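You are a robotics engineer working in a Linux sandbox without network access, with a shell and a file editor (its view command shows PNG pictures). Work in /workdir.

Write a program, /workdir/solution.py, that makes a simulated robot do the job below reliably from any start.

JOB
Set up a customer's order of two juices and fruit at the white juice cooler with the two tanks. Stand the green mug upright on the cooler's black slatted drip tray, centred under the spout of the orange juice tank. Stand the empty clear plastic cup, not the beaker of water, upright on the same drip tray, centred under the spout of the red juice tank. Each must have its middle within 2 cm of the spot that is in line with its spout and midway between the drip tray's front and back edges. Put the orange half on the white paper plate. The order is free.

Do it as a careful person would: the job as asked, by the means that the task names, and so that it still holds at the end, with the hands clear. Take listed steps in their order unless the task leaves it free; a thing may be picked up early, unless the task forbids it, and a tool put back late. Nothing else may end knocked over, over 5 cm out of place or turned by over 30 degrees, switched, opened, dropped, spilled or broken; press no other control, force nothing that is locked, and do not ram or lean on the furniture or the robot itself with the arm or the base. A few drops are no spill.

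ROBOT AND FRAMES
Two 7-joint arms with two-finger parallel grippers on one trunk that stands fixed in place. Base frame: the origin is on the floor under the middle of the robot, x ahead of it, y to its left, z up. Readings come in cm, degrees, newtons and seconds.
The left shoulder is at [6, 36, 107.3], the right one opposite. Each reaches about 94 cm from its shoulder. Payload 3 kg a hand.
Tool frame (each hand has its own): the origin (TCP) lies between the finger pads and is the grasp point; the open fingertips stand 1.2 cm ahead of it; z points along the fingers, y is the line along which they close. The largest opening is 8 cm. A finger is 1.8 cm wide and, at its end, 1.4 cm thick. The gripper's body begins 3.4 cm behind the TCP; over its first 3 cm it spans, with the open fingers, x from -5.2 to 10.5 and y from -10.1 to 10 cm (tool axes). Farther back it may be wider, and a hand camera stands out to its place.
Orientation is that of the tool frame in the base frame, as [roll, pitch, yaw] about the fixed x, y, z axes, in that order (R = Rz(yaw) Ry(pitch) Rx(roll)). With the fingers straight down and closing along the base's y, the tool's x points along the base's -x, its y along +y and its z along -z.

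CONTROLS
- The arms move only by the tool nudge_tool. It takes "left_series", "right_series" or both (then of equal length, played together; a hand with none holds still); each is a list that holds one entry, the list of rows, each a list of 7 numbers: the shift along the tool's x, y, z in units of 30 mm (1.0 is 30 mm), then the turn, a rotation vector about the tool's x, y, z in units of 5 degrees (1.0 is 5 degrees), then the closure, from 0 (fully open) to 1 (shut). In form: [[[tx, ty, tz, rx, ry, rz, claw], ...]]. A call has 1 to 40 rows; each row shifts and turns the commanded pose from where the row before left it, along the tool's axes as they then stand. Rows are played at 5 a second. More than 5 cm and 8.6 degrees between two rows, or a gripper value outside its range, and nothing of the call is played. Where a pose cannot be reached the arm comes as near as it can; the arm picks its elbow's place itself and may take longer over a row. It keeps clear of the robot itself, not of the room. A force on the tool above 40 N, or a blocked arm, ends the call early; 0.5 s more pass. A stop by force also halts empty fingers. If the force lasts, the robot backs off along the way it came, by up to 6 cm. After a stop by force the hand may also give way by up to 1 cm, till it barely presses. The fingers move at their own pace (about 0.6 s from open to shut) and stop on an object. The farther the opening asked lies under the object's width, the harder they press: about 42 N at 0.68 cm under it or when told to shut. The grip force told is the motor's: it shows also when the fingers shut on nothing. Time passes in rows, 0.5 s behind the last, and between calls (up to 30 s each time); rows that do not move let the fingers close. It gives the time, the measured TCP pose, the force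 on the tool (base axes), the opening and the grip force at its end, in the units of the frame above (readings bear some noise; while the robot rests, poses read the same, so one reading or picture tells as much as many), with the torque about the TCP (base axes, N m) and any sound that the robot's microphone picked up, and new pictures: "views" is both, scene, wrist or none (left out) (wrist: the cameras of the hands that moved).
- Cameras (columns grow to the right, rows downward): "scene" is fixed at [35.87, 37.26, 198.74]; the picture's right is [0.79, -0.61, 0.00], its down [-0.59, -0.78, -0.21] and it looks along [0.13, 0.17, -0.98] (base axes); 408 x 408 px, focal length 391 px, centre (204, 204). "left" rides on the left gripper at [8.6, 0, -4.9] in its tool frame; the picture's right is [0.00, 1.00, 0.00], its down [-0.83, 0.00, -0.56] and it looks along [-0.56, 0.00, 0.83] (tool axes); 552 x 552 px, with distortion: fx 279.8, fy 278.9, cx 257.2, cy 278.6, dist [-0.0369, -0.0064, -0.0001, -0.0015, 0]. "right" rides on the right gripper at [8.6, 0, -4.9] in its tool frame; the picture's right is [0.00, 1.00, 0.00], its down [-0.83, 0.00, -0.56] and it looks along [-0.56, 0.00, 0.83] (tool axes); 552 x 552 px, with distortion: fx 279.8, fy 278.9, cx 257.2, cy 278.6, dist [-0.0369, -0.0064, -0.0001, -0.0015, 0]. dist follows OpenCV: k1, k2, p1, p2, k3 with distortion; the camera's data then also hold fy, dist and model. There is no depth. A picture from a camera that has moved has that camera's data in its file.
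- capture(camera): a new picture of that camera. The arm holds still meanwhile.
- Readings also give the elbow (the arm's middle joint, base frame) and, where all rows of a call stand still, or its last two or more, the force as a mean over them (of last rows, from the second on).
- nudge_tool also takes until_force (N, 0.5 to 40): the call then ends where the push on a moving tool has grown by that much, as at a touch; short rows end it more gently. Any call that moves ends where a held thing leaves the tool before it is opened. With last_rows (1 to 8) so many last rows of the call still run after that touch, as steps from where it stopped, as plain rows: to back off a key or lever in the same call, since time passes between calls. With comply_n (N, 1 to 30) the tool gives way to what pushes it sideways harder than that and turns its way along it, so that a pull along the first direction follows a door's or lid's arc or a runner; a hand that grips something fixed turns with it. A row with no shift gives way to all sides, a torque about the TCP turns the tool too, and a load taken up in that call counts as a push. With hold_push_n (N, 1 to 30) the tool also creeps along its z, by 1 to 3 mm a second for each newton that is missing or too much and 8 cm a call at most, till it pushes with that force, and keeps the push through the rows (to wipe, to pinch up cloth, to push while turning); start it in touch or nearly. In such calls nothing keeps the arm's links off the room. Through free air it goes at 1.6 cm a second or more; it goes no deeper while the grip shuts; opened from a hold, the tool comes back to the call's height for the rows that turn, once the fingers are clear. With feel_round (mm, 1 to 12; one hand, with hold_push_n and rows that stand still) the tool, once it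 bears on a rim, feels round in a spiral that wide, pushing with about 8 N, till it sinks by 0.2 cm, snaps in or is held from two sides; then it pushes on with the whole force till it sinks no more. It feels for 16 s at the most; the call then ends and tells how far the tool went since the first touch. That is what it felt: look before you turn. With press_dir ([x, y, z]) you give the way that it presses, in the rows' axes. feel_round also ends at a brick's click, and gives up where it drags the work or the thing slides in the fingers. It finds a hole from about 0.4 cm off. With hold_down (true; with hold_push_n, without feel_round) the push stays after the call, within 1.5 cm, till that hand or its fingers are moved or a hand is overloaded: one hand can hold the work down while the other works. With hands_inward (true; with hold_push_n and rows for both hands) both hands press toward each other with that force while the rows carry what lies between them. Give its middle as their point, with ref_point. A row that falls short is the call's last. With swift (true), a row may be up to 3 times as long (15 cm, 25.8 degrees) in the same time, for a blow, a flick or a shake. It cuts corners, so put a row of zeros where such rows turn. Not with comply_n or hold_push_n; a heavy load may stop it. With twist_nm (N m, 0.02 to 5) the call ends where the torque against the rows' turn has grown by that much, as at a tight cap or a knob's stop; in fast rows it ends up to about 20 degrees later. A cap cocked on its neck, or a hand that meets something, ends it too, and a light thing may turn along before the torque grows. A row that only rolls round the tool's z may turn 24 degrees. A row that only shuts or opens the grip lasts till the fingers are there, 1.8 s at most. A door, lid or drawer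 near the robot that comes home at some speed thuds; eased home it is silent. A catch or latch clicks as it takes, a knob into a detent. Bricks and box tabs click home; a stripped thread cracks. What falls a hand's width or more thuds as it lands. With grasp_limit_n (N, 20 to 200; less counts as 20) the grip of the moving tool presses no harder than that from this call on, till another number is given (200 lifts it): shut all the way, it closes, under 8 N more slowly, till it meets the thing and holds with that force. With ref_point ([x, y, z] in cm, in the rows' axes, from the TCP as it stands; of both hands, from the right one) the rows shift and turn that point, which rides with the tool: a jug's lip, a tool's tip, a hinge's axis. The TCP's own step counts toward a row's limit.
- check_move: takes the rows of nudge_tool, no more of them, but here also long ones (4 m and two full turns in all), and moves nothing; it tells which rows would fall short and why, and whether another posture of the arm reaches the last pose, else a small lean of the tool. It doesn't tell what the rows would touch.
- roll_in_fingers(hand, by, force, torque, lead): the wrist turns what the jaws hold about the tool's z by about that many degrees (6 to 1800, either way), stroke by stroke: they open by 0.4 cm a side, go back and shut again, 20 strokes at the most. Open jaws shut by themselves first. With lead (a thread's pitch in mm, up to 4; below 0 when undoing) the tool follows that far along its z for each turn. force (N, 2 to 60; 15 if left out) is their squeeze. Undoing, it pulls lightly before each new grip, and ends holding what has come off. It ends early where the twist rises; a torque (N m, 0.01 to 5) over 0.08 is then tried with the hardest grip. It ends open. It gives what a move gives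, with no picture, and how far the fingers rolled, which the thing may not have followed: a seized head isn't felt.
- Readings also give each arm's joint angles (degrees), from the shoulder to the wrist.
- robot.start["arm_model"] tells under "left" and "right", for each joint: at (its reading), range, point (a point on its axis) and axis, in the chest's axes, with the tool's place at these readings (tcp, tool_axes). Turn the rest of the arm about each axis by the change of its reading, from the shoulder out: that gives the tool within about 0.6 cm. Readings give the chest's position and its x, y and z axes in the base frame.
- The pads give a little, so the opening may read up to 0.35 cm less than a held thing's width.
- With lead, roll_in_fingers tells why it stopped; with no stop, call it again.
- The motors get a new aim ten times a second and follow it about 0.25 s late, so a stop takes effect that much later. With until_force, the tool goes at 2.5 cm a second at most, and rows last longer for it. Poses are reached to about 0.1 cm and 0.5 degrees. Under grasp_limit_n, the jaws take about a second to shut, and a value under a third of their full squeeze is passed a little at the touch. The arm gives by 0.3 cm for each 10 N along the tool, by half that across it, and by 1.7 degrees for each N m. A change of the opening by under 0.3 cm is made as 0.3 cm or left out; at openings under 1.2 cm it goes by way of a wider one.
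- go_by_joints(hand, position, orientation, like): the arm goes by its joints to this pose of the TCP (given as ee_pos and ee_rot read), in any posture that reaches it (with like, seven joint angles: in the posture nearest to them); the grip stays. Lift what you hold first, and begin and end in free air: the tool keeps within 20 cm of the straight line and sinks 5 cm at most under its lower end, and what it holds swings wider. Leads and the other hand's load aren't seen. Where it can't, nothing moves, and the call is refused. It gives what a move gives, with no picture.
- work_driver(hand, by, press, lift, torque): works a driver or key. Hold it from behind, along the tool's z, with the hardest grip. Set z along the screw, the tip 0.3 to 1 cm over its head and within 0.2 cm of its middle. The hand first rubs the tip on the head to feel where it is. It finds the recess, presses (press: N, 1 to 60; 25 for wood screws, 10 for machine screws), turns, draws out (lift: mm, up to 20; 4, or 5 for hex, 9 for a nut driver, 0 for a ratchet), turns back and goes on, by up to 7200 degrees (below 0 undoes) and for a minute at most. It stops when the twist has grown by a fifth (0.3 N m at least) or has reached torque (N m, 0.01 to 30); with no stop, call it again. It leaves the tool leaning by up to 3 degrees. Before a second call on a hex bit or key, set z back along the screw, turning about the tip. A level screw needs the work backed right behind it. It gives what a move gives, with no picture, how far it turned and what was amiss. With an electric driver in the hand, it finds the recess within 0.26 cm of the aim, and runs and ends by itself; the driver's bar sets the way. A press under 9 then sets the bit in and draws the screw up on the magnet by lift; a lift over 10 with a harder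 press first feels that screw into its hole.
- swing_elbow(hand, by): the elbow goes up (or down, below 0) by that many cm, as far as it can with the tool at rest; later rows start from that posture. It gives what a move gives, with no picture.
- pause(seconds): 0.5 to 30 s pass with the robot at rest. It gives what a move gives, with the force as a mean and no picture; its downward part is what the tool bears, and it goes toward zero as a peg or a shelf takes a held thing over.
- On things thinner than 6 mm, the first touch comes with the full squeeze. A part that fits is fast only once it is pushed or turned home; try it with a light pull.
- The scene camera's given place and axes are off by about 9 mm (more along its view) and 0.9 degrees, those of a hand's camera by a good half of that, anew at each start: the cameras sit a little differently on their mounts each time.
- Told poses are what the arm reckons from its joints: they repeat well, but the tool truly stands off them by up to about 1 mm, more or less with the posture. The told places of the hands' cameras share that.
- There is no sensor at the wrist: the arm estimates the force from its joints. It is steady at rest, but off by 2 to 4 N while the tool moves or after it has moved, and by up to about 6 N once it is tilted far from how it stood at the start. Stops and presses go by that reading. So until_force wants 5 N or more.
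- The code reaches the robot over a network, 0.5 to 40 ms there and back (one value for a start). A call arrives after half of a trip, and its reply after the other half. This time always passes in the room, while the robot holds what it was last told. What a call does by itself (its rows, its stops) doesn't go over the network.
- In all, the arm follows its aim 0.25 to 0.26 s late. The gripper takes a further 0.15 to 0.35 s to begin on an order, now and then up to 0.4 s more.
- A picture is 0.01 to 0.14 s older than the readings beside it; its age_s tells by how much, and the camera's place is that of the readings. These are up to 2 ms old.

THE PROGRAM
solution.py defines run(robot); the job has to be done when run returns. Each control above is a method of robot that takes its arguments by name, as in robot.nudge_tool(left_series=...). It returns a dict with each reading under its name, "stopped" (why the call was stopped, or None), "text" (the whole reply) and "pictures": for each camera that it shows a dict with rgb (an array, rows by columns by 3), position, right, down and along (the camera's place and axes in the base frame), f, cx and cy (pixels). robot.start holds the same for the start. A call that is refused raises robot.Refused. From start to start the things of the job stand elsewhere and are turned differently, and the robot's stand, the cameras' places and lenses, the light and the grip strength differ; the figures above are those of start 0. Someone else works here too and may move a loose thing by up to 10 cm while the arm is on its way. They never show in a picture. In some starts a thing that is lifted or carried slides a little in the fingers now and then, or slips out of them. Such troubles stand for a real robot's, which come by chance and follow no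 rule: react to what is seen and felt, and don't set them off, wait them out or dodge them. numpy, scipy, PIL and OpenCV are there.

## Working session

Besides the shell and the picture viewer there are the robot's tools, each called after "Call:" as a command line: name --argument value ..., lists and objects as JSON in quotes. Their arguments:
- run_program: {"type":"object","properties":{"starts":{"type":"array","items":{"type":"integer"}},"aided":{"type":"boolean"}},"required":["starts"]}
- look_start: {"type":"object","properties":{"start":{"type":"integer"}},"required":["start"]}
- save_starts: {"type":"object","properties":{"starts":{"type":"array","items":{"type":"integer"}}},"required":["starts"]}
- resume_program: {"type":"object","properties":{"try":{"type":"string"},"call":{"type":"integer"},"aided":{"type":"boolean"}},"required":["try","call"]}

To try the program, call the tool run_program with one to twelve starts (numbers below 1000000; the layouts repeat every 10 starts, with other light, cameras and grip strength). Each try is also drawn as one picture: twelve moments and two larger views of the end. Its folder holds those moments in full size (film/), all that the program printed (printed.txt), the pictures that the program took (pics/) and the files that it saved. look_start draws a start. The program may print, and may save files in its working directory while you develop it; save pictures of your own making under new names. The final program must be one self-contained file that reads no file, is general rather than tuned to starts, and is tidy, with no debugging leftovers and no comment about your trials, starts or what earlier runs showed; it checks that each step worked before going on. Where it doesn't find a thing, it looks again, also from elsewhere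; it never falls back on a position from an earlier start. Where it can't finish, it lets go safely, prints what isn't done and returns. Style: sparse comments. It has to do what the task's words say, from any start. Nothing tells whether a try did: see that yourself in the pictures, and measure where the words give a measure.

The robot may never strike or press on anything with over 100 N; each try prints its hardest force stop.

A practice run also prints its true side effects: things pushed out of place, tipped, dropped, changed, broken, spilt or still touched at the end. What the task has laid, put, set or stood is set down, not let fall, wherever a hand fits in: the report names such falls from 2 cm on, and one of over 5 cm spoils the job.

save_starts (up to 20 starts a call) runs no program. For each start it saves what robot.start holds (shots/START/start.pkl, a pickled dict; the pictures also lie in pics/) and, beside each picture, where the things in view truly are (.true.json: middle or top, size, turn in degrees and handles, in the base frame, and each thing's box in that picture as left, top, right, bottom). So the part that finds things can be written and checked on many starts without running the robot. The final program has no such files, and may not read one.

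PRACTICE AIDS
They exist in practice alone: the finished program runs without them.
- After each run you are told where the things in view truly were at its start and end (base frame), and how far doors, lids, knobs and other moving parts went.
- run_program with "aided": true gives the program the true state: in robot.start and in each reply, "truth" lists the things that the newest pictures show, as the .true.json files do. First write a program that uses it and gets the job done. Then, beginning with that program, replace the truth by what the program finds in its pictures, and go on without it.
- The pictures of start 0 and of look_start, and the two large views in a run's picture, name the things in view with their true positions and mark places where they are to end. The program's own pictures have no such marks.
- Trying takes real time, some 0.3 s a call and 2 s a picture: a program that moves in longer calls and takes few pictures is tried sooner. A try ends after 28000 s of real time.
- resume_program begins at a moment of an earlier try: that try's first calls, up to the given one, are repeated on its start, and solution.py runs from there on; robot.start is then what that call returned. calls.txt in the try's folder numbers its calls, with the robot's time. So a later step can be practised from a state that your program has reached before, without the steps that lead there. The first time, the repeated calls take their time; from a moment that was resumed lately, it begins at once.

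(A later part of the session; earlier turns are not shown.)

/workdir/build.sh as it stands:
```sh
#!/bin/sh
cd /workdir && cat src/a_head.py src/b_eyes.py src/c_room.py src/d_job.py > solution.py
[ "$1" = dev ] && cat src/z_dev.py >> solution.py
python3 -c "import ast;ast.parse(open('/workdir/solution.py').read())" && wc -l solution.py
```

```bash
cd /workdir && cat src/d_job.py
```

```text
# ---------------------------------------------------------------- choosing grips

Style = namedtuple("Style", "tilt cost side camera_on_top short", defaults=(0, False, 0.0))
WALL_STYLES = [Style(tilt, cost, side) for tilt, cost in ((30, 0.0), (22, 0.4), (38, 0.8), (46, 2.5)) for side in (1, -1)]
DOME_STYLES = [Style(0, 0.0), Style(18, 0.3), *(Style(tilt, cost, camera_on_top=True, short=short) for tilt, cost, short in (
    (25, 0.6, 0.0), (38, 0.9, 0.0), (46, 1.3, 0.0), (46, 3.5, 0.7), (46, 6.0, 1.3), (46, 9.0, 1.9)))]
PINCH_DEPTH = 1.6
PINCH_RADIUS = {"cup": 3.3, "mug": 3.5}
APPROACH_OPENING = {"cup": 3.6, "mug": 3.6, "orange": MAX_OPENING}
HELD_WIDTH = {"cup": (0.12, 1.6), "mug": (0.12, 1.6), "orange": (4.5, 7.5)}
GRIP_FORCE = {"cup": 20, "mug": 200, "orange": 20}
JUST_ABOVE = 4.5 * UP


def grip_pose(thing, heading, style):
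    """Vessels are pinched by their wall, the orange is taken across its base, at full stretch short of its middle."""
    if thing.name == "orange":
        tilt = np.radians(style.tilt)
        return Pose(thing.foot + (0.2 + 1.2 * np.cos(tilt) + 0.9 * np.sin(tilt)) * UP - style.short * toward(heading),
                    attitude(heading, style.tilt, camera_on_top=style.camera_on_top))
    wall = style.side * PINCH_RADIUS[thing.name] * toward(heading + 90.0)
    return Pose(thing.foot + wall + (thing.kind.height - PINCH_DEPTH) * UP,
                attitude(heading, style.tilt, -style.side * CUP_TAPER * (thing.name == "cup")))


def detours(start, end):
    """Lines over the counter from start to end; the short ones that stay over the top come first."""
    middle, sideways = (start + end) / 2, toward(np.arange(0.0, 360, 90))[:, :2]
    lines = []
    for lead in [[start], *([start, start + 4 * way] for way in sideways)]:
        bends = [[], *([middle + far * way] for far in (5, 10) for way in sideways)]
        bends += [[(lane, y), (lane, end[1])] for lane in end[0] - np.array([0, 3, 6, 10.5]) for y in (lead[-1][1], middle[1])]
        lines += [np.array([*lead, *bend, end]) for bend in bends]
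    return sorted(lines, key=lambda line: np.linalg.norm(np.diff(line, axis=0), axis=1).sum()
                  + 10 * np.maximum(COUNTER_EDGE + 3 - line[:, 0], 0).sum())


class Plan(namedtuple("Plan", "arm thing spot style heading last_heading")):
    @property
    def landed(self):
        """The thing at its spot. The mug's axis and the middle of its outline straddle the spot."""
        if self.thing.handle is None:
            return Thing(self.thing.name, self.spot)
        mug = Thing("mug", self.spot, self.thing.handle + self.last_heading - self.heading)
        return mug._replace(foot=self.spot - (mug.middle - mug.foot) / 2)

    @property
    def lowered(self):
        """The held thing as it would stand straight under the hand."""
        foot = self.arm.pose.out(self.pick.into(self.thing.foot))
        foot[2] = TRAY_Z if (np.abs(foot[:2]) < TRAY_HALF).all() else COUNTER_Z
        return self.thing._replace(foot=foot)

    @property
    def grip(self):
        return self.thing.name, self.arm, self.style.side, self.style.camera_on_top, self.heading

    @property
    def pick(self):
        return grip_pose(self.thing, self.heading, self.style)

    @property
    def place(self):
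        return grip_pose(self.landed, self.last_heading, self.style)

    @property
    def hover(self):
        pick = self.pick
        if self.thing.name == "orange":
            return pick.moved(3 * UP - 10 * pick.R[:, 2])
        if self.thing.foot[2] > TRAY_Z - 1:
            return pick.moved(7.5 * UP - 6 * toward(self.heading))
        return pick.moved(11 * UP - 2 * toward(self.heading))

    @property
    def descent(self):
        return [self.pick.moved(JUST_ABOVE), self.pick]

    @property
    def leaving(self):
        return [self.place, self.place.moved(JUST_ABOVE), self.place.moved(JUST_ABOVE + (-8, 0, 2))]

    @property
    def opening(self):
        return APPROACH_OPENING[self.thing.name]

    def carry_along(self, line, lift):
        """The hand's poses for a load that follows the line `lift` over what lies under it; None if it isn't clear."""
        room, name, foot = self.arm.job.room, self.thing.name, self.thing.foot
        marks = np.r_[0, np.cumsum(np.linalg.norm(np.diff(line, axis=0), axis=1))] + 1e-6 * np.arange(len(line))
        gone = np.linspace(0, marks[-1], 2 + int(marks[-1] / 1.5))
        turn = (self.last_heading - self.heading) / marks[-1]
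        frames = [Pose(np.array([np.interp(s, marks, line[:, 0]), np.interp(s, marks, line[:, 1]), 0]), about_z(turn * s))
                  for s in gone]
        load = placed(frames, self.thing.points() - foot)
        ground = np.where((np.abs(load[..., :2]) < TRAY_HALF + 2).all(axis=2).any(axis=1), TRAY_Z, COUNTER_Z)
        ground[[0, -1]] = np.maximum(ground[[0, -1]], (foot[2], self.spot[2]))
        heights = (ground - 2 * np.abs(gone - gone[:, None])).max(axis=1) + lift

        def enough(gaps):
            return (gaps > np.minimum(1.0, np.minimum(gaps[0] + gone / 4, gaps[-1] + gone[::-1] / 4) - 0.15)).all()

        sag = 0.0 if name == "orange" else 1.5
        if not enough(room.distance(load + (heights - sag)[:, None, None] * UP, [name]).min(axis=1)):
            return None
        way = [frame.at(z=z).then(self.pick.moved(-foot)) for frame, z in zip(frames, heights)]
        gaps = room.hand_gaps(way, HELD_WIDTH[name][1] - 0.8, [name])
        return way if gaps.min() > 0.3 and enough(gaps) and min(map(self.arm.ease, way)) > 0 else None

    def carry(self):
        lines = detours(self.thing.foot[:2], self.landed.foot[:2])
        return next(filter(None, (self.carry_along(line, lift) for lift in (3.4, 6.0) for line in lines)), None)


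def scored_plans(arm, thing, spot):
    """Grips that can take the thing and set it down at the spot, as (cost, plan)."""
    room, skip = arm.job.room, [thing.name]
    headings = np.arange(-90.0, 91, 7.5 if thing.name == "orange" or room.slack else 15)
    for style in DOME_STYLES if thing.name == "orange" else WALL_STYLES:
        at_spot = {}
        for heading in headings:
            plan = Plan(arm, thing, spot, style, heading, heading)
            if thing.handle is not None and angle_between(thing.handle, heading + 90 * style.side) < 60:
                continue
            ease = min(arm.ease(plan.pick), arm.ease(plan.hover))
            gap = ease > 0 and room.hand_gaps([plan.hover, *plan.descent], plan.opening, skip).min()
            if gap < 0.3:
                continue
            for last_heading in headings[np.abs(headings - heading) <= 60]:
                plan = plan._replace(last_heading=last_heading)
                if last_heading not in at_spot:
                    poses = [plan.place, plan.place.moved(JUST_ABOVE)]
                    at_spot[last_heading] = arm.ease(plan.place), room.hand_gaps(poses, plan.opening, skip + ["plate"]).min()
                last_ease, last_gap = at_spot[last_heading]
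                if last_ease > 0 and last_gap > 0.5:
                    last_gap = min(last_gap, room.distance(plan.landed.points() + 3 * UP, skip + ["plate"]).min())
                if last_ease > 0 and last_gap > 0.5:
                    roomy = 2 * np.log(min(gap, 4.0) * min(last_gap, 2.0)) + np.log((min(ease, 8) + 0.3) * (min(last_ease, 8) + 0.3))
                    yield style.cost + 0.006 * (abs(last_heading - heading) + abs(last_heading)) - roomy, plan


def viewpoint(target, heading, tilt, distance):
    """A pose from which the hand's camera has the target clear of the fingers."""
    axes, slant = attitude(heading, tilt), np.radians(tilt + 23)
    camera = target + distance * (np.cos(slant) * UP - np.sin(slant) * toward(heading))
    return Pose(camera - axes @ CAMERA_AT, axes)


# ---------------------------------------------------------------- the job

ORDER = {"cup": "red", "mug": "orange", "orange": None}
SURVEYS = ([(6, 34, -15), (28, 50, 20), (14, 68, 0), (28, 62, -30)],
           [(4, 34, -50), (4, 44, 30), (0, 0, 0), (38, 58, 0), (8, 88, 15)])
TOLERANCE = {"cup": 1.2, "mug": 1.55, "orange": 4.0}


class Job:
    def __init__(self, robot):
        self.robot = robot
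        self.state = robot.start
        self.site = Pose(np.zeros(3), np.eye(3))
        self.room = Room()
        self.things = self.room.things
        self.grips = []
        self.arms = [Arm(self, hand) for hand in HANDS]

    def look(self, target, heading, tilts, distance):
        """Takes a hand's camera to about this view of the target; None if neither gets there."""
        options = []
        for arm, turn, tilt, scale in itertools.product(self.arms, (0, -15, 15, -30, 30, -45, 45), tilts, (1, 0.85)):
            pose = viewpoint(np.array(target, float), heading + turn, tilt, distance * scale)
            ease = arm.ease(pose)
            if ease > 1 and self.room.hand_gaps([pose], arm.reading("width"))[0] > 3:
                cost = abs(turn) / 15 + tilts.index(tilt) + 5 * (1 - scale) + 1.5 * arm.parked - 0.3 * min(ease, 10)
                options.append((cost, arm, pose))
        for _, arm, pose in sorted(options, key=lambda option: option[0])[:24]:
            arm.other.park()
            way = arm.route(pose)
            if way:
                arm.go(way, within=3.0)
                return arm.view()
        return None

    def shift_frame(self, frame, views):
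        self.site = self.site.then(frame)
        for view in views:
            view.camera = frame.relative(view.camera)

    def find_cooler(self):
        """Takes up the cooler's frame, and gives the hand cameras' views that it took on the way."""
        pictures = self.robot.start["pictures"]
        for turn in (35.0, -70.0, None):
            views = [arm.view(pictures.get(arm.hand)) for arm in self.arms]
            scene = pictures.get("scene") or self.robot.capture(camera="scene")["pictures"]["scene"]
            rough = find_tray([View(scene, self.site), *views])
            if rough or turn is None:
                break
            pictures = {}
            for arm in self.arms:
                arm.move([Pose(arm.pose.p + (-7, 0, 3), about_z(turn) @ arm.pose.R)], step=4.0)
        if rough:
            self.shift_frame(rough, views)
            for heading, distance in ((0, 38), (15, 46), (-15, 46)):
                front = self.look((2, 0, 96), heading, (30, 20, 40), distance)
                found = front and fit_cooler(front)
                if found:
                    frame, self.room.spouts = found
                    self.shift_frame(frame, [*views, front])
                    return [*views, front]
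        raise Trouble("the juice cooler was not found")

    def survey(self, earlier=()):
        """Looks over the counter for the things that are not known, and for what else stands there."""
        views = []
        for stations in SURVEYS:
            views += filter(None, [self.look((x, y, COUNTER_Z), heading, (0, 15, 30), 45) for x, y, heading in stations])
            grids = [COUNTER_GRID] if earlier and stations is SURVEYS[0] else [COUNTER_GRID, TRAY_GRID]
            for name in ("plate", "orange", "mug", "cup"):
                found = name not in self.things and search([*earlier, *views], name, self.room.others(name), grids)
                if found:
                    self.things[name] = found
            if all(name in self.things for name in ("plate", *ORDER)):
                break
        if earlier:
            self.room.note_glasses(views)
        for view in views:
            self.room.carve(view)

    def update(self, name, view, reach=12.0):
        """Notes where the view shows the thing, and tells by how much that differs; None if it doesn't show."""
        known = self.things[name]
        seen = view and pinpoint(view, known, reach, self.room.others(name))
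        if not seen:
            return None
        self.things[name] = seen
        return np.linalg.norm(seen.foot - known.foot)

    def look_for(self, name):
        """Finds a thing anew: near where it should be, or else anywhere."""
        for heading, distance in ((0, 28), (25, 40), (-25, 40)) if name in self.things else ():
            foot = self.things[name].foot
            view = self.look(foot + 3 * UP, heading, (30, 20, 40) if foot[2] > TRAY_Z - 1 else (10, 25, 0), distance)
            if self.update(name, view) is not None:
                return
        self.things.pop(name, None)
        self.survey()

    def spot_for(self, name):
        if name == "orange":
            return self.things["plate"].foot + PLATE_FLOOR * UP
        return np.array([0.0, self.room.spouts[ORDER[name]], TRAY_Z])

    def knows(self, name):
        return name in self.things and (name != "orange" or "plate" in self.things)

    def miss(self, name):
        """How far the thing stands from its spot."""
        if not self.knows(name):
            return np.inf
        thing, spot = self.things[name], self.spot_for(name)
        return max(np.linalg.norm(point - spot) for point in (thing.foot, thing.middle))

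    def served(self, name):
        return self.miss(name) < TOLERANCE[name]

    def choose(self, name, afresh=True):
        """The best plan that an arm can follow from where it is, and the way to its hover pose."""
        order = itertools.count()
        queue = [(cost + self.grips.count(plan.grip), next(order), plan, None, None)
                 for arm in self.arms for cost, plan in scored_plans(arm, self.things[name], self.spot_for(name))]
        heapq.heapify(queue)
        tried = []
        while queue:
            cost, _, plan, way, rest = heapq.heappop(queue)
            arm = plan.arm
            if way:
                arm.other.park()
                if arm.can_follow(way + rest):
                    return plan, way
            elif tried.count(plan.grip) < 3 and len(tried) < 60:
                tried.append(plan.grip)
                carry = plan.carry()
                for way in arm.clear_ways(plan.hover, plan.opening) if carry else ():
                    rest = [*plan.descent, *carry[:-1:1 + len(carry) // 16], carry[-1], *plan.leaving]
                    gap = min(arm.room_along(way + rest), 4.0)
                    if gap > 0.8:
                        heapq.heappush(queue, (cost + 3 * np.log(4 / gap), next(order), plan, way, rest))
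                    if gap == 4.0:
                        break
        if all(arm.parked for arm in self.arms) or not afresh:
            raise Blocked(f"there is no clear way to move the {name}")
        for arm in self.arms:
            arm.park()
        return self.choose(name, afresh=False)

    def approach(self, name):
        """Brings a hand just above the thing, and gives a plan that fits where it is now; None if it needn't move."""
        doubted = False
        for _ in range(6):
            plan, way = self.choose(name)
            arm = plan.arm
            arm.set_opening(plan.opening)
            arm.go(way)
            moved = self.update(name, arm.view())
            if moved is None:
                raise Trouble(f"the {name} is not where it was")
            if self.served(name):
                return None
            plan = plan._replace(thing=self.things[name])
            if moved > 1.0 or not plan.carry():
                doubted = False
                continue
            self.grips.append(plan.grip)
            arm.go(plan.descent[:1], step=1.0, until_force=9)
            seen = pinpoint(arm.view(), plan.thing, 2.0, ())
            if doubted or seen and np.linalg.norm(seen.foot - plan.thing.foot) < 1.3:
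                return plan
            doubted = True
            arm.go([plan.hover])
        raise Trouble(f"the {name} does not stay put")

    def holds(self, plan):
        low, high = HELD_WIDTH[plan.thing.name]
        return low < plan.arm.reading("width") < high

    def pick_up(self, plan):
        arm, name = plan.arm, plan.thing.name
        stopped = arm.move([plan.pick], step=0.5, until_force=8)
        if stopped and not arm.arrived(plan.pick, 0.5):
            self.let_go(plan)
            raise Trouble(f"the fingers met something on the way down to the {name}")
        arm.set_opening(0.0, grasp_limit_n=GRIP_FORCE[name])
        if not self.holds(plan):
            self.let_go(plan)
            raise Trouble(f"the grip missed the {name}")

    def let_go(self, plan):
        plan.arm.set_opening(plan.opening)
        plan.arm.move([plan.arm.pose.moved(JUST_ABOVE)], step=1.0)

    def carry(self, plan, way):
        """Follows the way with the load. If something is in the way, the load is taken back and set down."""
        arm, name = plan.arm, plan.thing.name
        stopped = arm.move(way[:1], 1.0) or arm.travel(way[1:], 2.0)
        if not self.holds(plan) or "left the tool" in (stopped or ""):
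            self.things[name] = plan.lowered
            arm.move([arm.pose.moved(2 * UP)], step=1.0)
            self.let_go(plan)
            raise Trouble(f"the {name} slipped out of the fingers")
        if stopped or not arm.arrived(way[-1], 1.0):
            passed = np.argmin([np.linalg.norm(pose.p - arm.pose.p) for pose in way])
            arm.travel(way[max(passed - 1, 0)::-1], 1.5)
            self.things[name] = plan.lowered
            self.set_down(plan, arm.pose.at(z=plan.pick.p[2] - plan.thing.foot[2] + self.things[name].foot[2]))
            raise Trouble(f"the {name} could not be carried through ({stopped or 'out of reach'})")

    def follow_plate(self, plan):
        """With the orange over its spot: goes after the plate if that has been moved meanwhile."""
        for _ in range(3):
            view = plan.arm.view()
            view.free *= view.beside(plan.arm.pose.out(plan.pick.into(plan.thing.points())), 4)
            if (self.update("plate", view) or 0.0) < 2.0:
                break
            onward = plan._replace(thing=plan.landed, spot=self.spot_for("orange"), heading=plan.last_heading)
            way = onward.carry()
            if not way or plan.arm.room_along([*way, onward.place]) < 0.8:
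                break
            plan = onward
            self.carry(plan, way)
        return plan

    def set_down(self, plan, pose):
        """Lowers the load until it stands, and lets go."""
        arm = plan.arm
        for _ in range(4):
            before = arm.pose.p[2]
            stopped = arm.move([pose.moved(-0.7 * UP)], step=0.25, until_force=5)
            if not stopped or arm.pose.p[2] < pose.p[2] + 0.4 or before - arm.pose.p[2] < 0.3:
                break
        self.let_go(plan)

    def transfer(self, name):
        plan = self.approach(name)
        if not plan:
            return
        way = plan.carry()
        self.pick_up(plan)
        self.carry(plan, way)
        if name == "orange":
            plan = self.follow_plate(plan)
        self.set_down(plan, plan.place)
        self.things[name] = plan.landed
        if self.update(name, plan.arm.view(), 5.0) is None:
            raise Trouble(f"the {name} does not show where it was put")

    def serve(self, name):
        for _ in range(4):
            if not self.knows(name) or self.served(name):
                return
            try:
                self.transfer(name)
            except Blocked as trouble:
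                print(f"Putting off the {name}: {trouble}.")
                self.look_for(name)
                self.room.slack = min(self.room.slack + 0.5, 1.5)
                return
            except Trouble as trouble:
                print(f"Looking again: {trouble}.")
                self.look_for(name)

    def confirm(self, names, tilts):
        """Checks in one view that these things still are where they were seen last."""
        feet = [self.things[name].foot for name in names if name in self.things]
        view = feet and self.look(np.mean(feet, axis=0) + 3 * UP, 0, tilts, 32)
        for name in names:
            seen = view and name in self.things and pinpoint(view, self.things[name], 3.0, ())
            if not seen or np.linalg.norm(seen.foot - self.things[name].foot) > 1.0:
                self.look_for(name)

    def work(self):
        self.survey(self.find_cooler())
        for _ in range(5):
            try:
                for name in ORDER:
                    self.serve(name)
                self.confirm(("plate", "orange"), (10, 25, 0))
                self.confirm(("mug", "cup"), (30, 20, 40))
            except Trouble as trouble:
                print(f"Starting over: {trouble}.")
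                continue
            if all(map(self.served, ORDER)):
                break

    def finish(self):
        for arm in self.arms if self.room.spouts else ():
            try:
                arm.park()
            except Trouble as trouble:
                print(f"Could not draw back: {trouble}.")
        for name, juice in ORDER.items():
            place = f"under the {juice} juice's spout" if juice else "on the plate"
            done = self.miss(name) < max(TOLERANCE[name], 2.0)
            print(f"Done: the {name} is {place}." if done else f"Not done: the {name} is not {place}.")


def run(robot):
    job = Job(robot)
    try:
        job.work()
    except Trouble as trouble:
        print(f"Giving up: {trouble}.")
    job.finish()
```

```bash
cd /workdir && cat dev/t37.py dev/t38.py && cat dev/rnd.py && cat dev/fake.py && cat src/z_dev.py && cat dev/summ.py
```

```text
from rnd import *
import io,contextlib
for seed in range(int(sys.argv[1]),int(sys.argv[2])):
    sim,job,desc=random_case(seed); t=time.time(); plans=[]
    pu=job.pick_up
    def pick(plan): plans.append(f"{plan.arm.hand[0]}{plan.thing.name[0]}{plan.style.tilt}/{plan.style.side:+d}{'T'*plan.style.camera_on_top}/{plan.heading:.0f}>{plan.last_heading:.0f}"); pu(plan)
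    job.pick_up=pick; out=io.StringIO()
    with contextlib.redirect_stdout(out):
        try: job.work()
        except Trouble as e: print('giving up',e)
        job.finish()
    lines=[l for l in out.getvalue().splitlines() if not l.startswith('Done')]
    notes=[n for n in dict.fromkeys(sim.notes)]
    print(seed,*plans,f"worst {sim.worst:.1f} {time.time()-t:.0f}s",'' if all(a.parked for a in job.arms) else 'UNPARKED',*notes,*dict.fromkeys(lines),desc if lines else '',flush=True)
from rnd import *
seed=int(sys.argv[1]); name=sys.argv[2]
sim,job,desc=random_case(seed); print(desc,job.site.p)
job.survey(job.find_cooler())
for n in sys.argv[3:]: job.serve(n); print(n,job.things[n])
for a in job.arms: a.park(); print(a.hand,a.parked,a.pose.p,a.joints)
t=time.time()
allp=sorted([(c,i,p) for arm in job.arms for i,(c,p) in enumerate(scored_plans(arm,job.things[name],job.spot_for(name)))],key=lambda e:e[:2])
print(len(allp),time.time()-t,job.things[name])
for c,_,p in allp[:14]:
    t=time.time(); carry=p.carry(); ways=list(p.arm.clear_ways(p.hover,p.opening))
    rest=[*p.descent,*carry[:-1:1+len(carry)//16],carry[-1],*p.leaving] if carry else []
    print(round(c,1),p.arm.hand,p.style[:3:2],p.heading,p.last_heading,'carry',bool(carry),'ways',[round(p.arm.room_along(w),1) for w in ways],[round(p.arm.room_along(w+rest),1) for w in ways],[p.arm.can_follow(w+rest) for w in ways],'%.1fs'%(time.time()-t))
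from fake import *
def random_case(seed):
    rng=np.random.default_rng(seed); t=time.time(); sim=Sim(seed%10,rng,10); job=sim.job; plans=[]
    old=job.site
    if abs(bearing(old.R[:,0]))<10:
        job.site=old.moved((rng.uniform(-3,3) if old.p[0]>50 else rng.uniform(0,3),rng.uniform(-5,5),0))
    else: job.site=old.moved((rng.uniform(-4,4),rng.uniform(-4,4),0))
    box={'plate':(2,14,48,80),'cup':(-4,12,24,42),'mug':(-4.5,15,26,56),'orange':(-2,38,40,72)}
    for _ in range(10000):
        sim.world.clear()
        for n,b in box.items(): sim.world[n]=Thing(n,np.array([rng.uniform(*b[:2]),rng.uniform(*b[2:]),80.]),rng.choice([-90.,-90,-90,0,90,180]) if n=='mug' else None)
        if all(sim.R.distance(th.points()+.5*UP,[n]).min()>1.0 and min(np.linalg.norm(th.foot-a.shoulder) for a in job.arms)<92 for n,th in sim.world.items()): break
    desc=' '.join(f"{n[0]}{th.foot[:2].round(0)}{th.handle if n=='mug' else ''}" for n,th in sim.world.items())
    return sim,job,desc
from lib import *
class Refused(Exception): pass
def start_of(n): return pickle.load(open(f'/workdir/shots/{n%10}/start.pkl','rb'))
class Still:
    Refused=Refused
    def __init__(s,start): s.start=start
    def check_move(s,**k): return {'text':'ok'}
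def job_at(run,idx):
    d=glob.glob(f'/workdir/runs/{run}')[0]; S=pickle.load(open(d+'/shots.pkl','rb')); s=S[idx]
    job=Job(Still(start_of(int(d.split('start')[1])))); job.state=s['st']; job.site=Pose(*s['site'])
    R=job.room; R.empty,R.filled,R.hidden,_,_,gl=pickle.load(open(d+'/room.pkl','rb')); R.gather_clutter(); R.glasses=[Thing(*g) for g in gl]
    R.spouts={'orange':10.,'red':-10.}; R.things.update({k:Thing(*v) for k,v in s['things'].items()})
    return job

import lib
class FakeView:
    free=1
    def beside(s,*a): return 1
class Sim:
    Refused=Refused
    def __init__(s,layout,rng,shake=10,verbose=False):
        s.start=start_of(layout); s.state={k:v for k,v in s.start.items() if k not in('pictures',)}; s.rng=rng; s.v=verbose
        e,f,h,th,site,gl=pickle.load(open('/workdir/dev/rooms.pkl','rb'))[layout]
        s.world={k:Thing(*v) for k,v in th.items()}; s.held=None; s.rows=0; s.unw=0; s.worst=9; s.drift=0; s.idle=np.eye(7)[0]; s.notes=[]
        job=s.job=Job(s); job.state=s.state; job.site=Pose(*site); R=job.room; R.spouts={'orange':10.,'red':-10.}
        s.R=Room(); s.R.empty,s.R.filled,s.R.hidden=e,f,h; s.R.gather_clutter(); s.R.glasses=[Thing(*g) for g in gl]; s.R.things=s.world; s.R.spouts=R.spouts
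        s.shake=shake; s.victim=rng.choice(['cup','mug','orange','plate']) if shake else None
        def survey(earlier=()):
            for x,y,hd in SURVEYS[0]:
                if not job.look((x,y,COUNTER_Z),hd,(0,15,30),45): s.notes.append(f'no view {x,y}')
            R.empty,R.filled,R.hidden=e,f,h; R.gather_clutter(); R.glasses=s.R.glasses; R.things.update(s.world)
        job.survey=survey
        job.find_cooler=lambda: job.look((2,0,96),0,(30,20,40),38) or s.notes.append('no front')
        for a in job.arms: a.view=lambda picture=None: FakeView()
        def pp(view,thing,reach,taken):
            if thing.name==s.victim: s.victim=None; s.move_thing(thing.name)
            t=s.world[thing.name]; return t if np.abs(t.foot-thing.foot)[:2].max()<=reach else None
        lib.pinpoint=pp
    def move_thing(s,n):
        for _ in range(200):
            t=s.world[n]; t=t._replace(foot=t.foot+s.rng.uniform(4,s.shake)*toward(s.rng.uniform(0,360)))
            if t.foot[0]>COUNTER_EDGE+2.5+(4 if n=='plate' else 0) and s.R.distance(t.points()+0.5*UP,[n]).min()>0.8 and t.foot[1]>23 and np.linalg.norm(s.job.site.out(t.foot+1.7*UP)-(6,36,107.3))<95.5: s.world[n]=t; s.notes.append(f'moved {n} {t.foot[:2].round(0)}'); return
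    def check_move(s,**k): return {'text':'ok'}
    def put(s,arm,pose,q):
        P=s.job.site.then(pose); h=arm.hand; s.state=dict(s.state)
        s.state.update({h+'_ee_pos':P.p.tolist(),h+'_ee_rot':Rotation.from_matrix(P.R).as_euler('xyz',degrees=True).tolist(),h+'_joint angles':list(q),'stopped':None})
    def go_by_joints(s,hand,position,orientation,like):
        arm=s.job.arms[HANDS.index(hand)]; s.unw+=1
        if not arm.arrived(s.job.site.relative(Pose(np.array(position),Rotation.from_euler('xyz',orientation,degrees=True).as_matrix())),3): s.notes.append('far unwind')
        s.put(arm,s.job.site.relative(Pose(np.array(position),Rotation.from_euler('xyz',orientation,degrees=True).as_matrix())),like); return s.state
    def swing_elbow(s,hand,by):
        arm=s.job.arms[HANDS.index(hand)]; q=min(arm.swings(),key=lambda e:abs(e[0]-by))[1]; s.notes.append(f'swing{hand[0]}{by:.0f}'); s.put(arm,arm.pose,q); return s.state
    def nudge_tool(s,**k):
        s.calls=getattr(s,'calls',0)+1
        h='left' if 'left_series' in k else 'right'; arm=s.job.arms[HANDS.index(h)]; pose,q=arm.pose,arm.joints
        for r in k[h+'_series'][0]:
            s.rows+=1; nxt=pose.then(Pose(np.array(r[:3])*3,turned(np.radians(np.array(r[3:6])*5))))
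            if 'until_force' in k and s.held and nxt.out(s.held[1])[2]<s.floor(nxt.out(s.held[1])): break
            q2=arm.solve(q,nxt,12)
            if q2 is None: s.notes.append('FELL SHORT'); break
            pose,q=nxt,q2
            if s.drift and np.abs(r[:3]).max()>0.4:
                n=np.linalg.svd(arm.leverage(q)[1])[2][-1]; n*=np.sign(n@s.idle); s.idle=n
                q2=arm.solve(np.clip(q+s.drift*n,*arm.model['range'].T),pose)
                if q2 is not None: q=q2
            g=s.R.ball_gaps(arm.balls(q)[:7]); s.worst=min(s.worst,g)
        s.put(arm,pose,q); w=8*(1-r[6])
        if w<0.1 and not s.held:
            n=min(ORDER,key=lambda n:np.linalg.norm(s.world[n].foot-pose.p)); t=s.world[n]
            s.held=(n,pose.into(t.foot),None if t.handle is None else pose.R.T@toward(t.handle))
        if s.held:
            n,o,hd=s.held; s.world[n]=Thing(n,pose.out(o),None if hd is None else bearing(pose.R@hd))
            if w>0.1:
                f=s.world[n].foot; f[2]=TRAY_Z if f[1]<19 else COUNTER_Z; s.held=None
            else: w=6.1 if n=='orange' else .5
        s.state[h+'_width']=w; return s.state
    def floor(s,p): return (TRAY_Z if p[1]<19 else COUNTER_Z)-0.2


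import pickle, time, traceback
SHOTS=[]; T0=time.time(); TAG=['start']; TR={}
NAMES={'mug':'mug','clear drink cup':'cup','orange half':'orange','paper plate':'plate'}
def _truth(st):
    for t in st.get('truth',[]) or []: TR[t['name']]=t
def _slim(st): return {k:v for k,v in st.items() if k not in('pictures','truth','text','arm_model')}
def true_thing(job,name):
    t=[v for k,v in TR.items() if NAMES.get(k)==name]
    if not t: return ''
    t=t[0]; c=job.site.into(np.array(t['centre'])); c[2]=t['foot_top_z'][0]; h=None
    if name=='mug': h=t['yaw']-bearing(job.site.R[:,0]); c=c-1.9*toward(h); h=round(h)
    return f" TRUE {c.round(2)} h {h} tilt {t['tilt']}"
def log(job,msg):
    msg=msg.replace('; the commanded pose now lies on the row\'s line, as far along as the tool got','').replace('the force on the tool changed by as much as was asked','touch')
    print(f"[{job.state['time_s']:.0f}/{time.time()-T0:.0f}]",msg,file=open('log.txt','a'))
class Spy:
    def __init__(s,robot): s.r=robot; s.start=robot.start; s.Refused=robot.Refused; s.job=None
    def __getattr__(s,n): return getattr(s.r,n)
    def capture(s,camera):
        o=s.r.capture(camera=camera); _truth(o); s.keep(o['pictures'][camera],camera); return o
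    def keep(s,pic,cam):
        SHOTS.append(dict(pic=dict(pic),cam=cam,tag=TAG[-1],truth=dict(TR),st=_slim(s.job.state),site=tuple(s.job.site),things={k:tuple(v) for k,v in s.job.things.items()}))
    def nudge_tool(s,**k):
        o=s.r.nudge_tool(**k); _truth(o); h='left' if 'left_series' in k else 'right'
        p=s.job.site.into(np.array(o[h+'_ee_pos']))
        snd=[v for kk,v in o.items() if 'sound' in kk or 'heard' in kk]
        log(s.job,f"      {h} {len(k[h+'_series'][0])} rows -> {p.round(1)} w {o[h+'_width']} F {o[h+'_ft_force']} {o['stopped'] or ''} {snd or ''}")
        return o
def desc(job,x):
    if isinstance(x,Plan): return f"<{x.arm.hand} {x.thing.name} {x.thing.foot.round(1)} h {x.thing.handle} {(x.style.tilt,x.style.side,x.style.camera_on_top)}{'s%.1f'%x.style.short if x.style.short else ''} {x.heading}->{x.last_heading}>"
    if isinstance(x,Arm): return x.hand
    if isinstance(x,View): return f"view{len(SHOTS)-1}"
    if isinstance(x,Pose): return f"P{x.p.round(1)}"
    if isinstance(x,np.ndarray): return str(x.round(1))
    if isinstance(x,(list,tuple)): return f"[{len(x)}]" if len(x)>4 else '('+', '.join(desc(job,y) for y in x)+')'
    if isinstance(x,float): return f"{x:.2f}"
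    return str(x)
def wrap(name):
    f=getattr(Job,name)
    def g(job,*a,**k):
        TAG.append(name+' '+(a[0] if a and isinstance(a[0],str) else a[0].thing.name if a and isinstance(a[0],Plan) else '') if name not in('look','park','update') else TAG[-1])
        ind='  '*(len(TAG)-2)
        try: r=f(job,*a,**k)
        except Trouble as e: log(job,f"{ind}{name}{desc(job,a)} TROUBLE {e}"); raise
        finally: TAG.pop()
        extra=''
        if name=='update': extra=f" now {job.things[a[0]].foot.round(2)} h {job.things[a[0]].handle} miss {job.miss(a[0]) if a[0] in ORDER else 0:.2f}"+true_thing(job,a[0])
        if name=='survey':
            extra=' '+'; '.join(f"{n} {t.foot.round(1)} {t.handle}"+true_thing(job,n) for n,t in job.things.items())+' glasses '+' '.join(str(g.foot[:2].round(0)) for g in job.room.glasses)
            pickle.dump((job.room.empty,job.room.filled,job.room.hidden,{k:tuple(t) for k,t in job.things.items()},tuple(job.site),[tuple(g) for g in job.room.glasses]),open('room.pkl','wb'))
        if name=='find_cooler': extra=f" site {job.site.p.round(1)} {bearing(job.site.R[:,0]):.1f} {job.room.spouts}"
        if name!='park': log(job,f"{ind}{name}{desc(job,a)} -> {desc(job,r)}{extra}")
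        return r
    setattr(Job,name,g)
for n in('look','confirm','find_cooler','survey','update','look_for','choose','approach','pick_up','carry','follow_plate','set_down','transfer'): wrap(n)
_play=Arm.play
def play(arm,rows,**k):
    way=[arm.pose]
    for r in rows: way.append(way[-1].then(Pose(np.array(r[:3])*3,turned(np.radians(np.array(r[3:6])*5)))))
    P,ok=arm.postures(way[1:]); r=_play(arm,rows,**k); g=arm.job.room.ball_gaps(arm.balls(arm.joints)[:7])
    d=np.abs(P[-1]-arm.joints).max()
    if (d>12 and not r) or g<2.5: log(arm.job,f"      POSTURE off {d:.0f} gap {g:.1f} q {arm.joints.round(0)} pred {P[-1].round(0)} {ok}")
    return r
Arm.play=play
_travel=Arm.travel
def travel(arm,*a,**k):
    r=_travel(arm,*a,**k)
    if r and 'no room' in r: log(arm.job,f"      NOROOM {arm.hand} {arm.joints.round(0)}")
    return r
Arm.travel=travel
def _swing(s,**k):
    h=k['hand']; o=s.r.swing_elbow(**k); log(s.job,f"      SWING {h} {k['by']:.1f} {s.job.state[h+'_joint angles']} -> {o[h+'_joint angles']} dz {o[h+'_elbow'][2]-s.job.state[h+'_elbow'][2]:.1f} {o['stopped'] or ''}"); return o
Spy.swing_elbow=_swing
def _unw(s,**k):
    o=s.r.go_by_joints(**k); log(s.job,f"      UNWIND {k['hand']} {s.job.state[k['hand']+'_joint angles']} -> {o[k['hand']+'_joint angles']} {o['stopped'] or ''}"); return o
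def _chk(s,**k):
    o=s.r.check_move(**k)
    if 'fall short' in o['text']: log(s.job,f"      check {list(k)[0][:5]} {len(list(k.values())[0][0])} rows: {o['text'][:150]}")
    return o
Spy.go_by_joints=_unw; Spy.check_move=_chk
def run(robot):
    spy=Spy(robot); job=Job(spy); spy.job=job; _truth(robot.start)
    for c in robot.start['pictures']: spy.keep(robot.start['pictures'][c],c)
    try:
        try: job.work()
        except Trouble as trouble: print(f"Giving up: {trouble}.")
        job.finish()
        log(job,'END '+' '.join(f"{n} {job.miss(n):.2f}" for n in ORDER))
    except Exception:
        log(job,traceback.format_exc()); raise
    finally:
        pickle.dump(SHOTS,open('shots.pkl','wb'))
import sys,glob,re
for d in sorted(glob.glob(f'/workdir/runs/{sys.argv[1]}_*')):
    L=open(d+'/log.txt').read().splitlines(); out=[]
    for l in L:
        m=re.search(r'pick_up\(<(\w)\w+ (\w+) .*?\((\d+), (-?\d), (\w)\w+\)(\S*) (\S+?)\.\d->(\S+?)\.\d>\) ->',l)
        if m: out.append(f"{m[1]}:{m[2]} {m[3]}/{m[4]}{'T'*(m[5]=='T')} {m[6]} {m[7]}>{m[8]}")
        m=re.search(r'update\((\w+), view(\d+).*?-> (\S+)',l)
        if m and (m[3]=='None' or float(m[3])>1): out.append(f"[{m[1]} v{m[2]} moved {m[3]}]")
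        if 'TROUBLE' in l and not re.search(r'transfer\(|look_for\(',l): out.append('!!'+l.split('TROUBLE')[1][:110])
        if 'passed its limit' in l and 'TROUBLE' not in l: out.append('!!FORCE')
        if 'Traceback' in l: out.append('CRASH '+L[-2])
    print(d.split('/')[-1],'|'.join(o for i,o in enumerate(out) if not i or o!=out[i-1]),'posture',[l.split('off')[1].split(' q')[0] for l in L if 'POSTURE' in l][:6],'checks',sum('  check ' in l for l in L),'unw',sum('UNWIND' in l for l in L),'swing',sum('SWING' in l for l in L),'noroom',sum('NOROOM' in l for l in L),L[-1][:60])
```

```bash
cd /workdir && sed -i 's/np.array(\[0, 3, 6, 10.5\])/np.array([0, 3, 6, 10.5, 14.5])/' src/d_job.py && ./build.sh dev && cat dev/lib.py && cd dev && OMP_NUM_THREADS=1 timeout 560 python3 t37.py 101 102
```

```text
1485 solution.py
import pickle,glob,sys,time
for f in ('a_head','b_eyes','c_room','d_job'): exec(compile(open(f'/workdir/src/{f}.py').read(),f,'exec'))
from mont import mont,load
np.set_printoptions(precision=2,suppress=True,linewidth=200)
def runs(pat='00[56]'):
    for f in sorted(glob.glob(f'/workdir/runs/{pat}_*/shots.pkl')):
        yield f.split('/')[-2].replace('_start',':'),pickle.load(open(f,'rb'))
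def hand_pose(st,h): return Pose(np.array(st[h+'_ee_pos']),Rotation.from_euler('xyz',st[h+'_ee_rot'],degrees=True).as_matrix())
I0=Pose(np.zeros(3),np.eye(3))
def views(S):
    """calibrated views in the true site frame"""
    fix={}
    for h in HANDS:
        c=[camera_fix(View(s['pic'],I0),hand_pose(s['st'],h),s['st'][h+'_width']) for s in S if s['cam']==h and s['st'][h+'_width']>7.7][:3]
        fix[h]=max(c,key=lambda e:e[1])[0]
    out=[]
    for s in S:
        F=Pose(*s['site']); v=View(s['pic'],F); v.tag=s['tag']; v.s=s; v.cam=s['cam']
        if s['cam']!='scene':
            v.camera=v.camera.then(fix[s['cam']]); v.hand=F.relative(hand_pose(s['st'],s['cam'])); v.mask_hand(v.hand,s['st'][s['cam']+'_width'])
        out.append(v)
    return out
NAMES={'mug':'mug','cup':'clear drink cup','orange':'orange half','plate':'paper plate'}
def truth(v,name):
    t=v.s['truth'][NAMES[name]]; F=Pose(*v.s['site'])
    c=F.into(np.array(t['centre'])); c[2]=t['foot_top_z'][0]
    if name!='mug': return Thing(name,c)
    h=t['yaw']-bearing(F.R[:,0]); return Thing(name,c-1.9*toward(h),h)
def bgr(v): return np.ascontiguousarray(v.rgb[...,::-1].astype(np.uint8))
101 lm30/-1/-30>-30 lo0/+0/30>0 rc30/-1/-22>-22 worst 7.2 96s  moved mug [ 4. 29.] Putting off the cup: there is no clear way to move the cup. p[ 6. 76.] c[-2. 40.] m[-3. 27.]180.0 o[ 1. 58.]
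```

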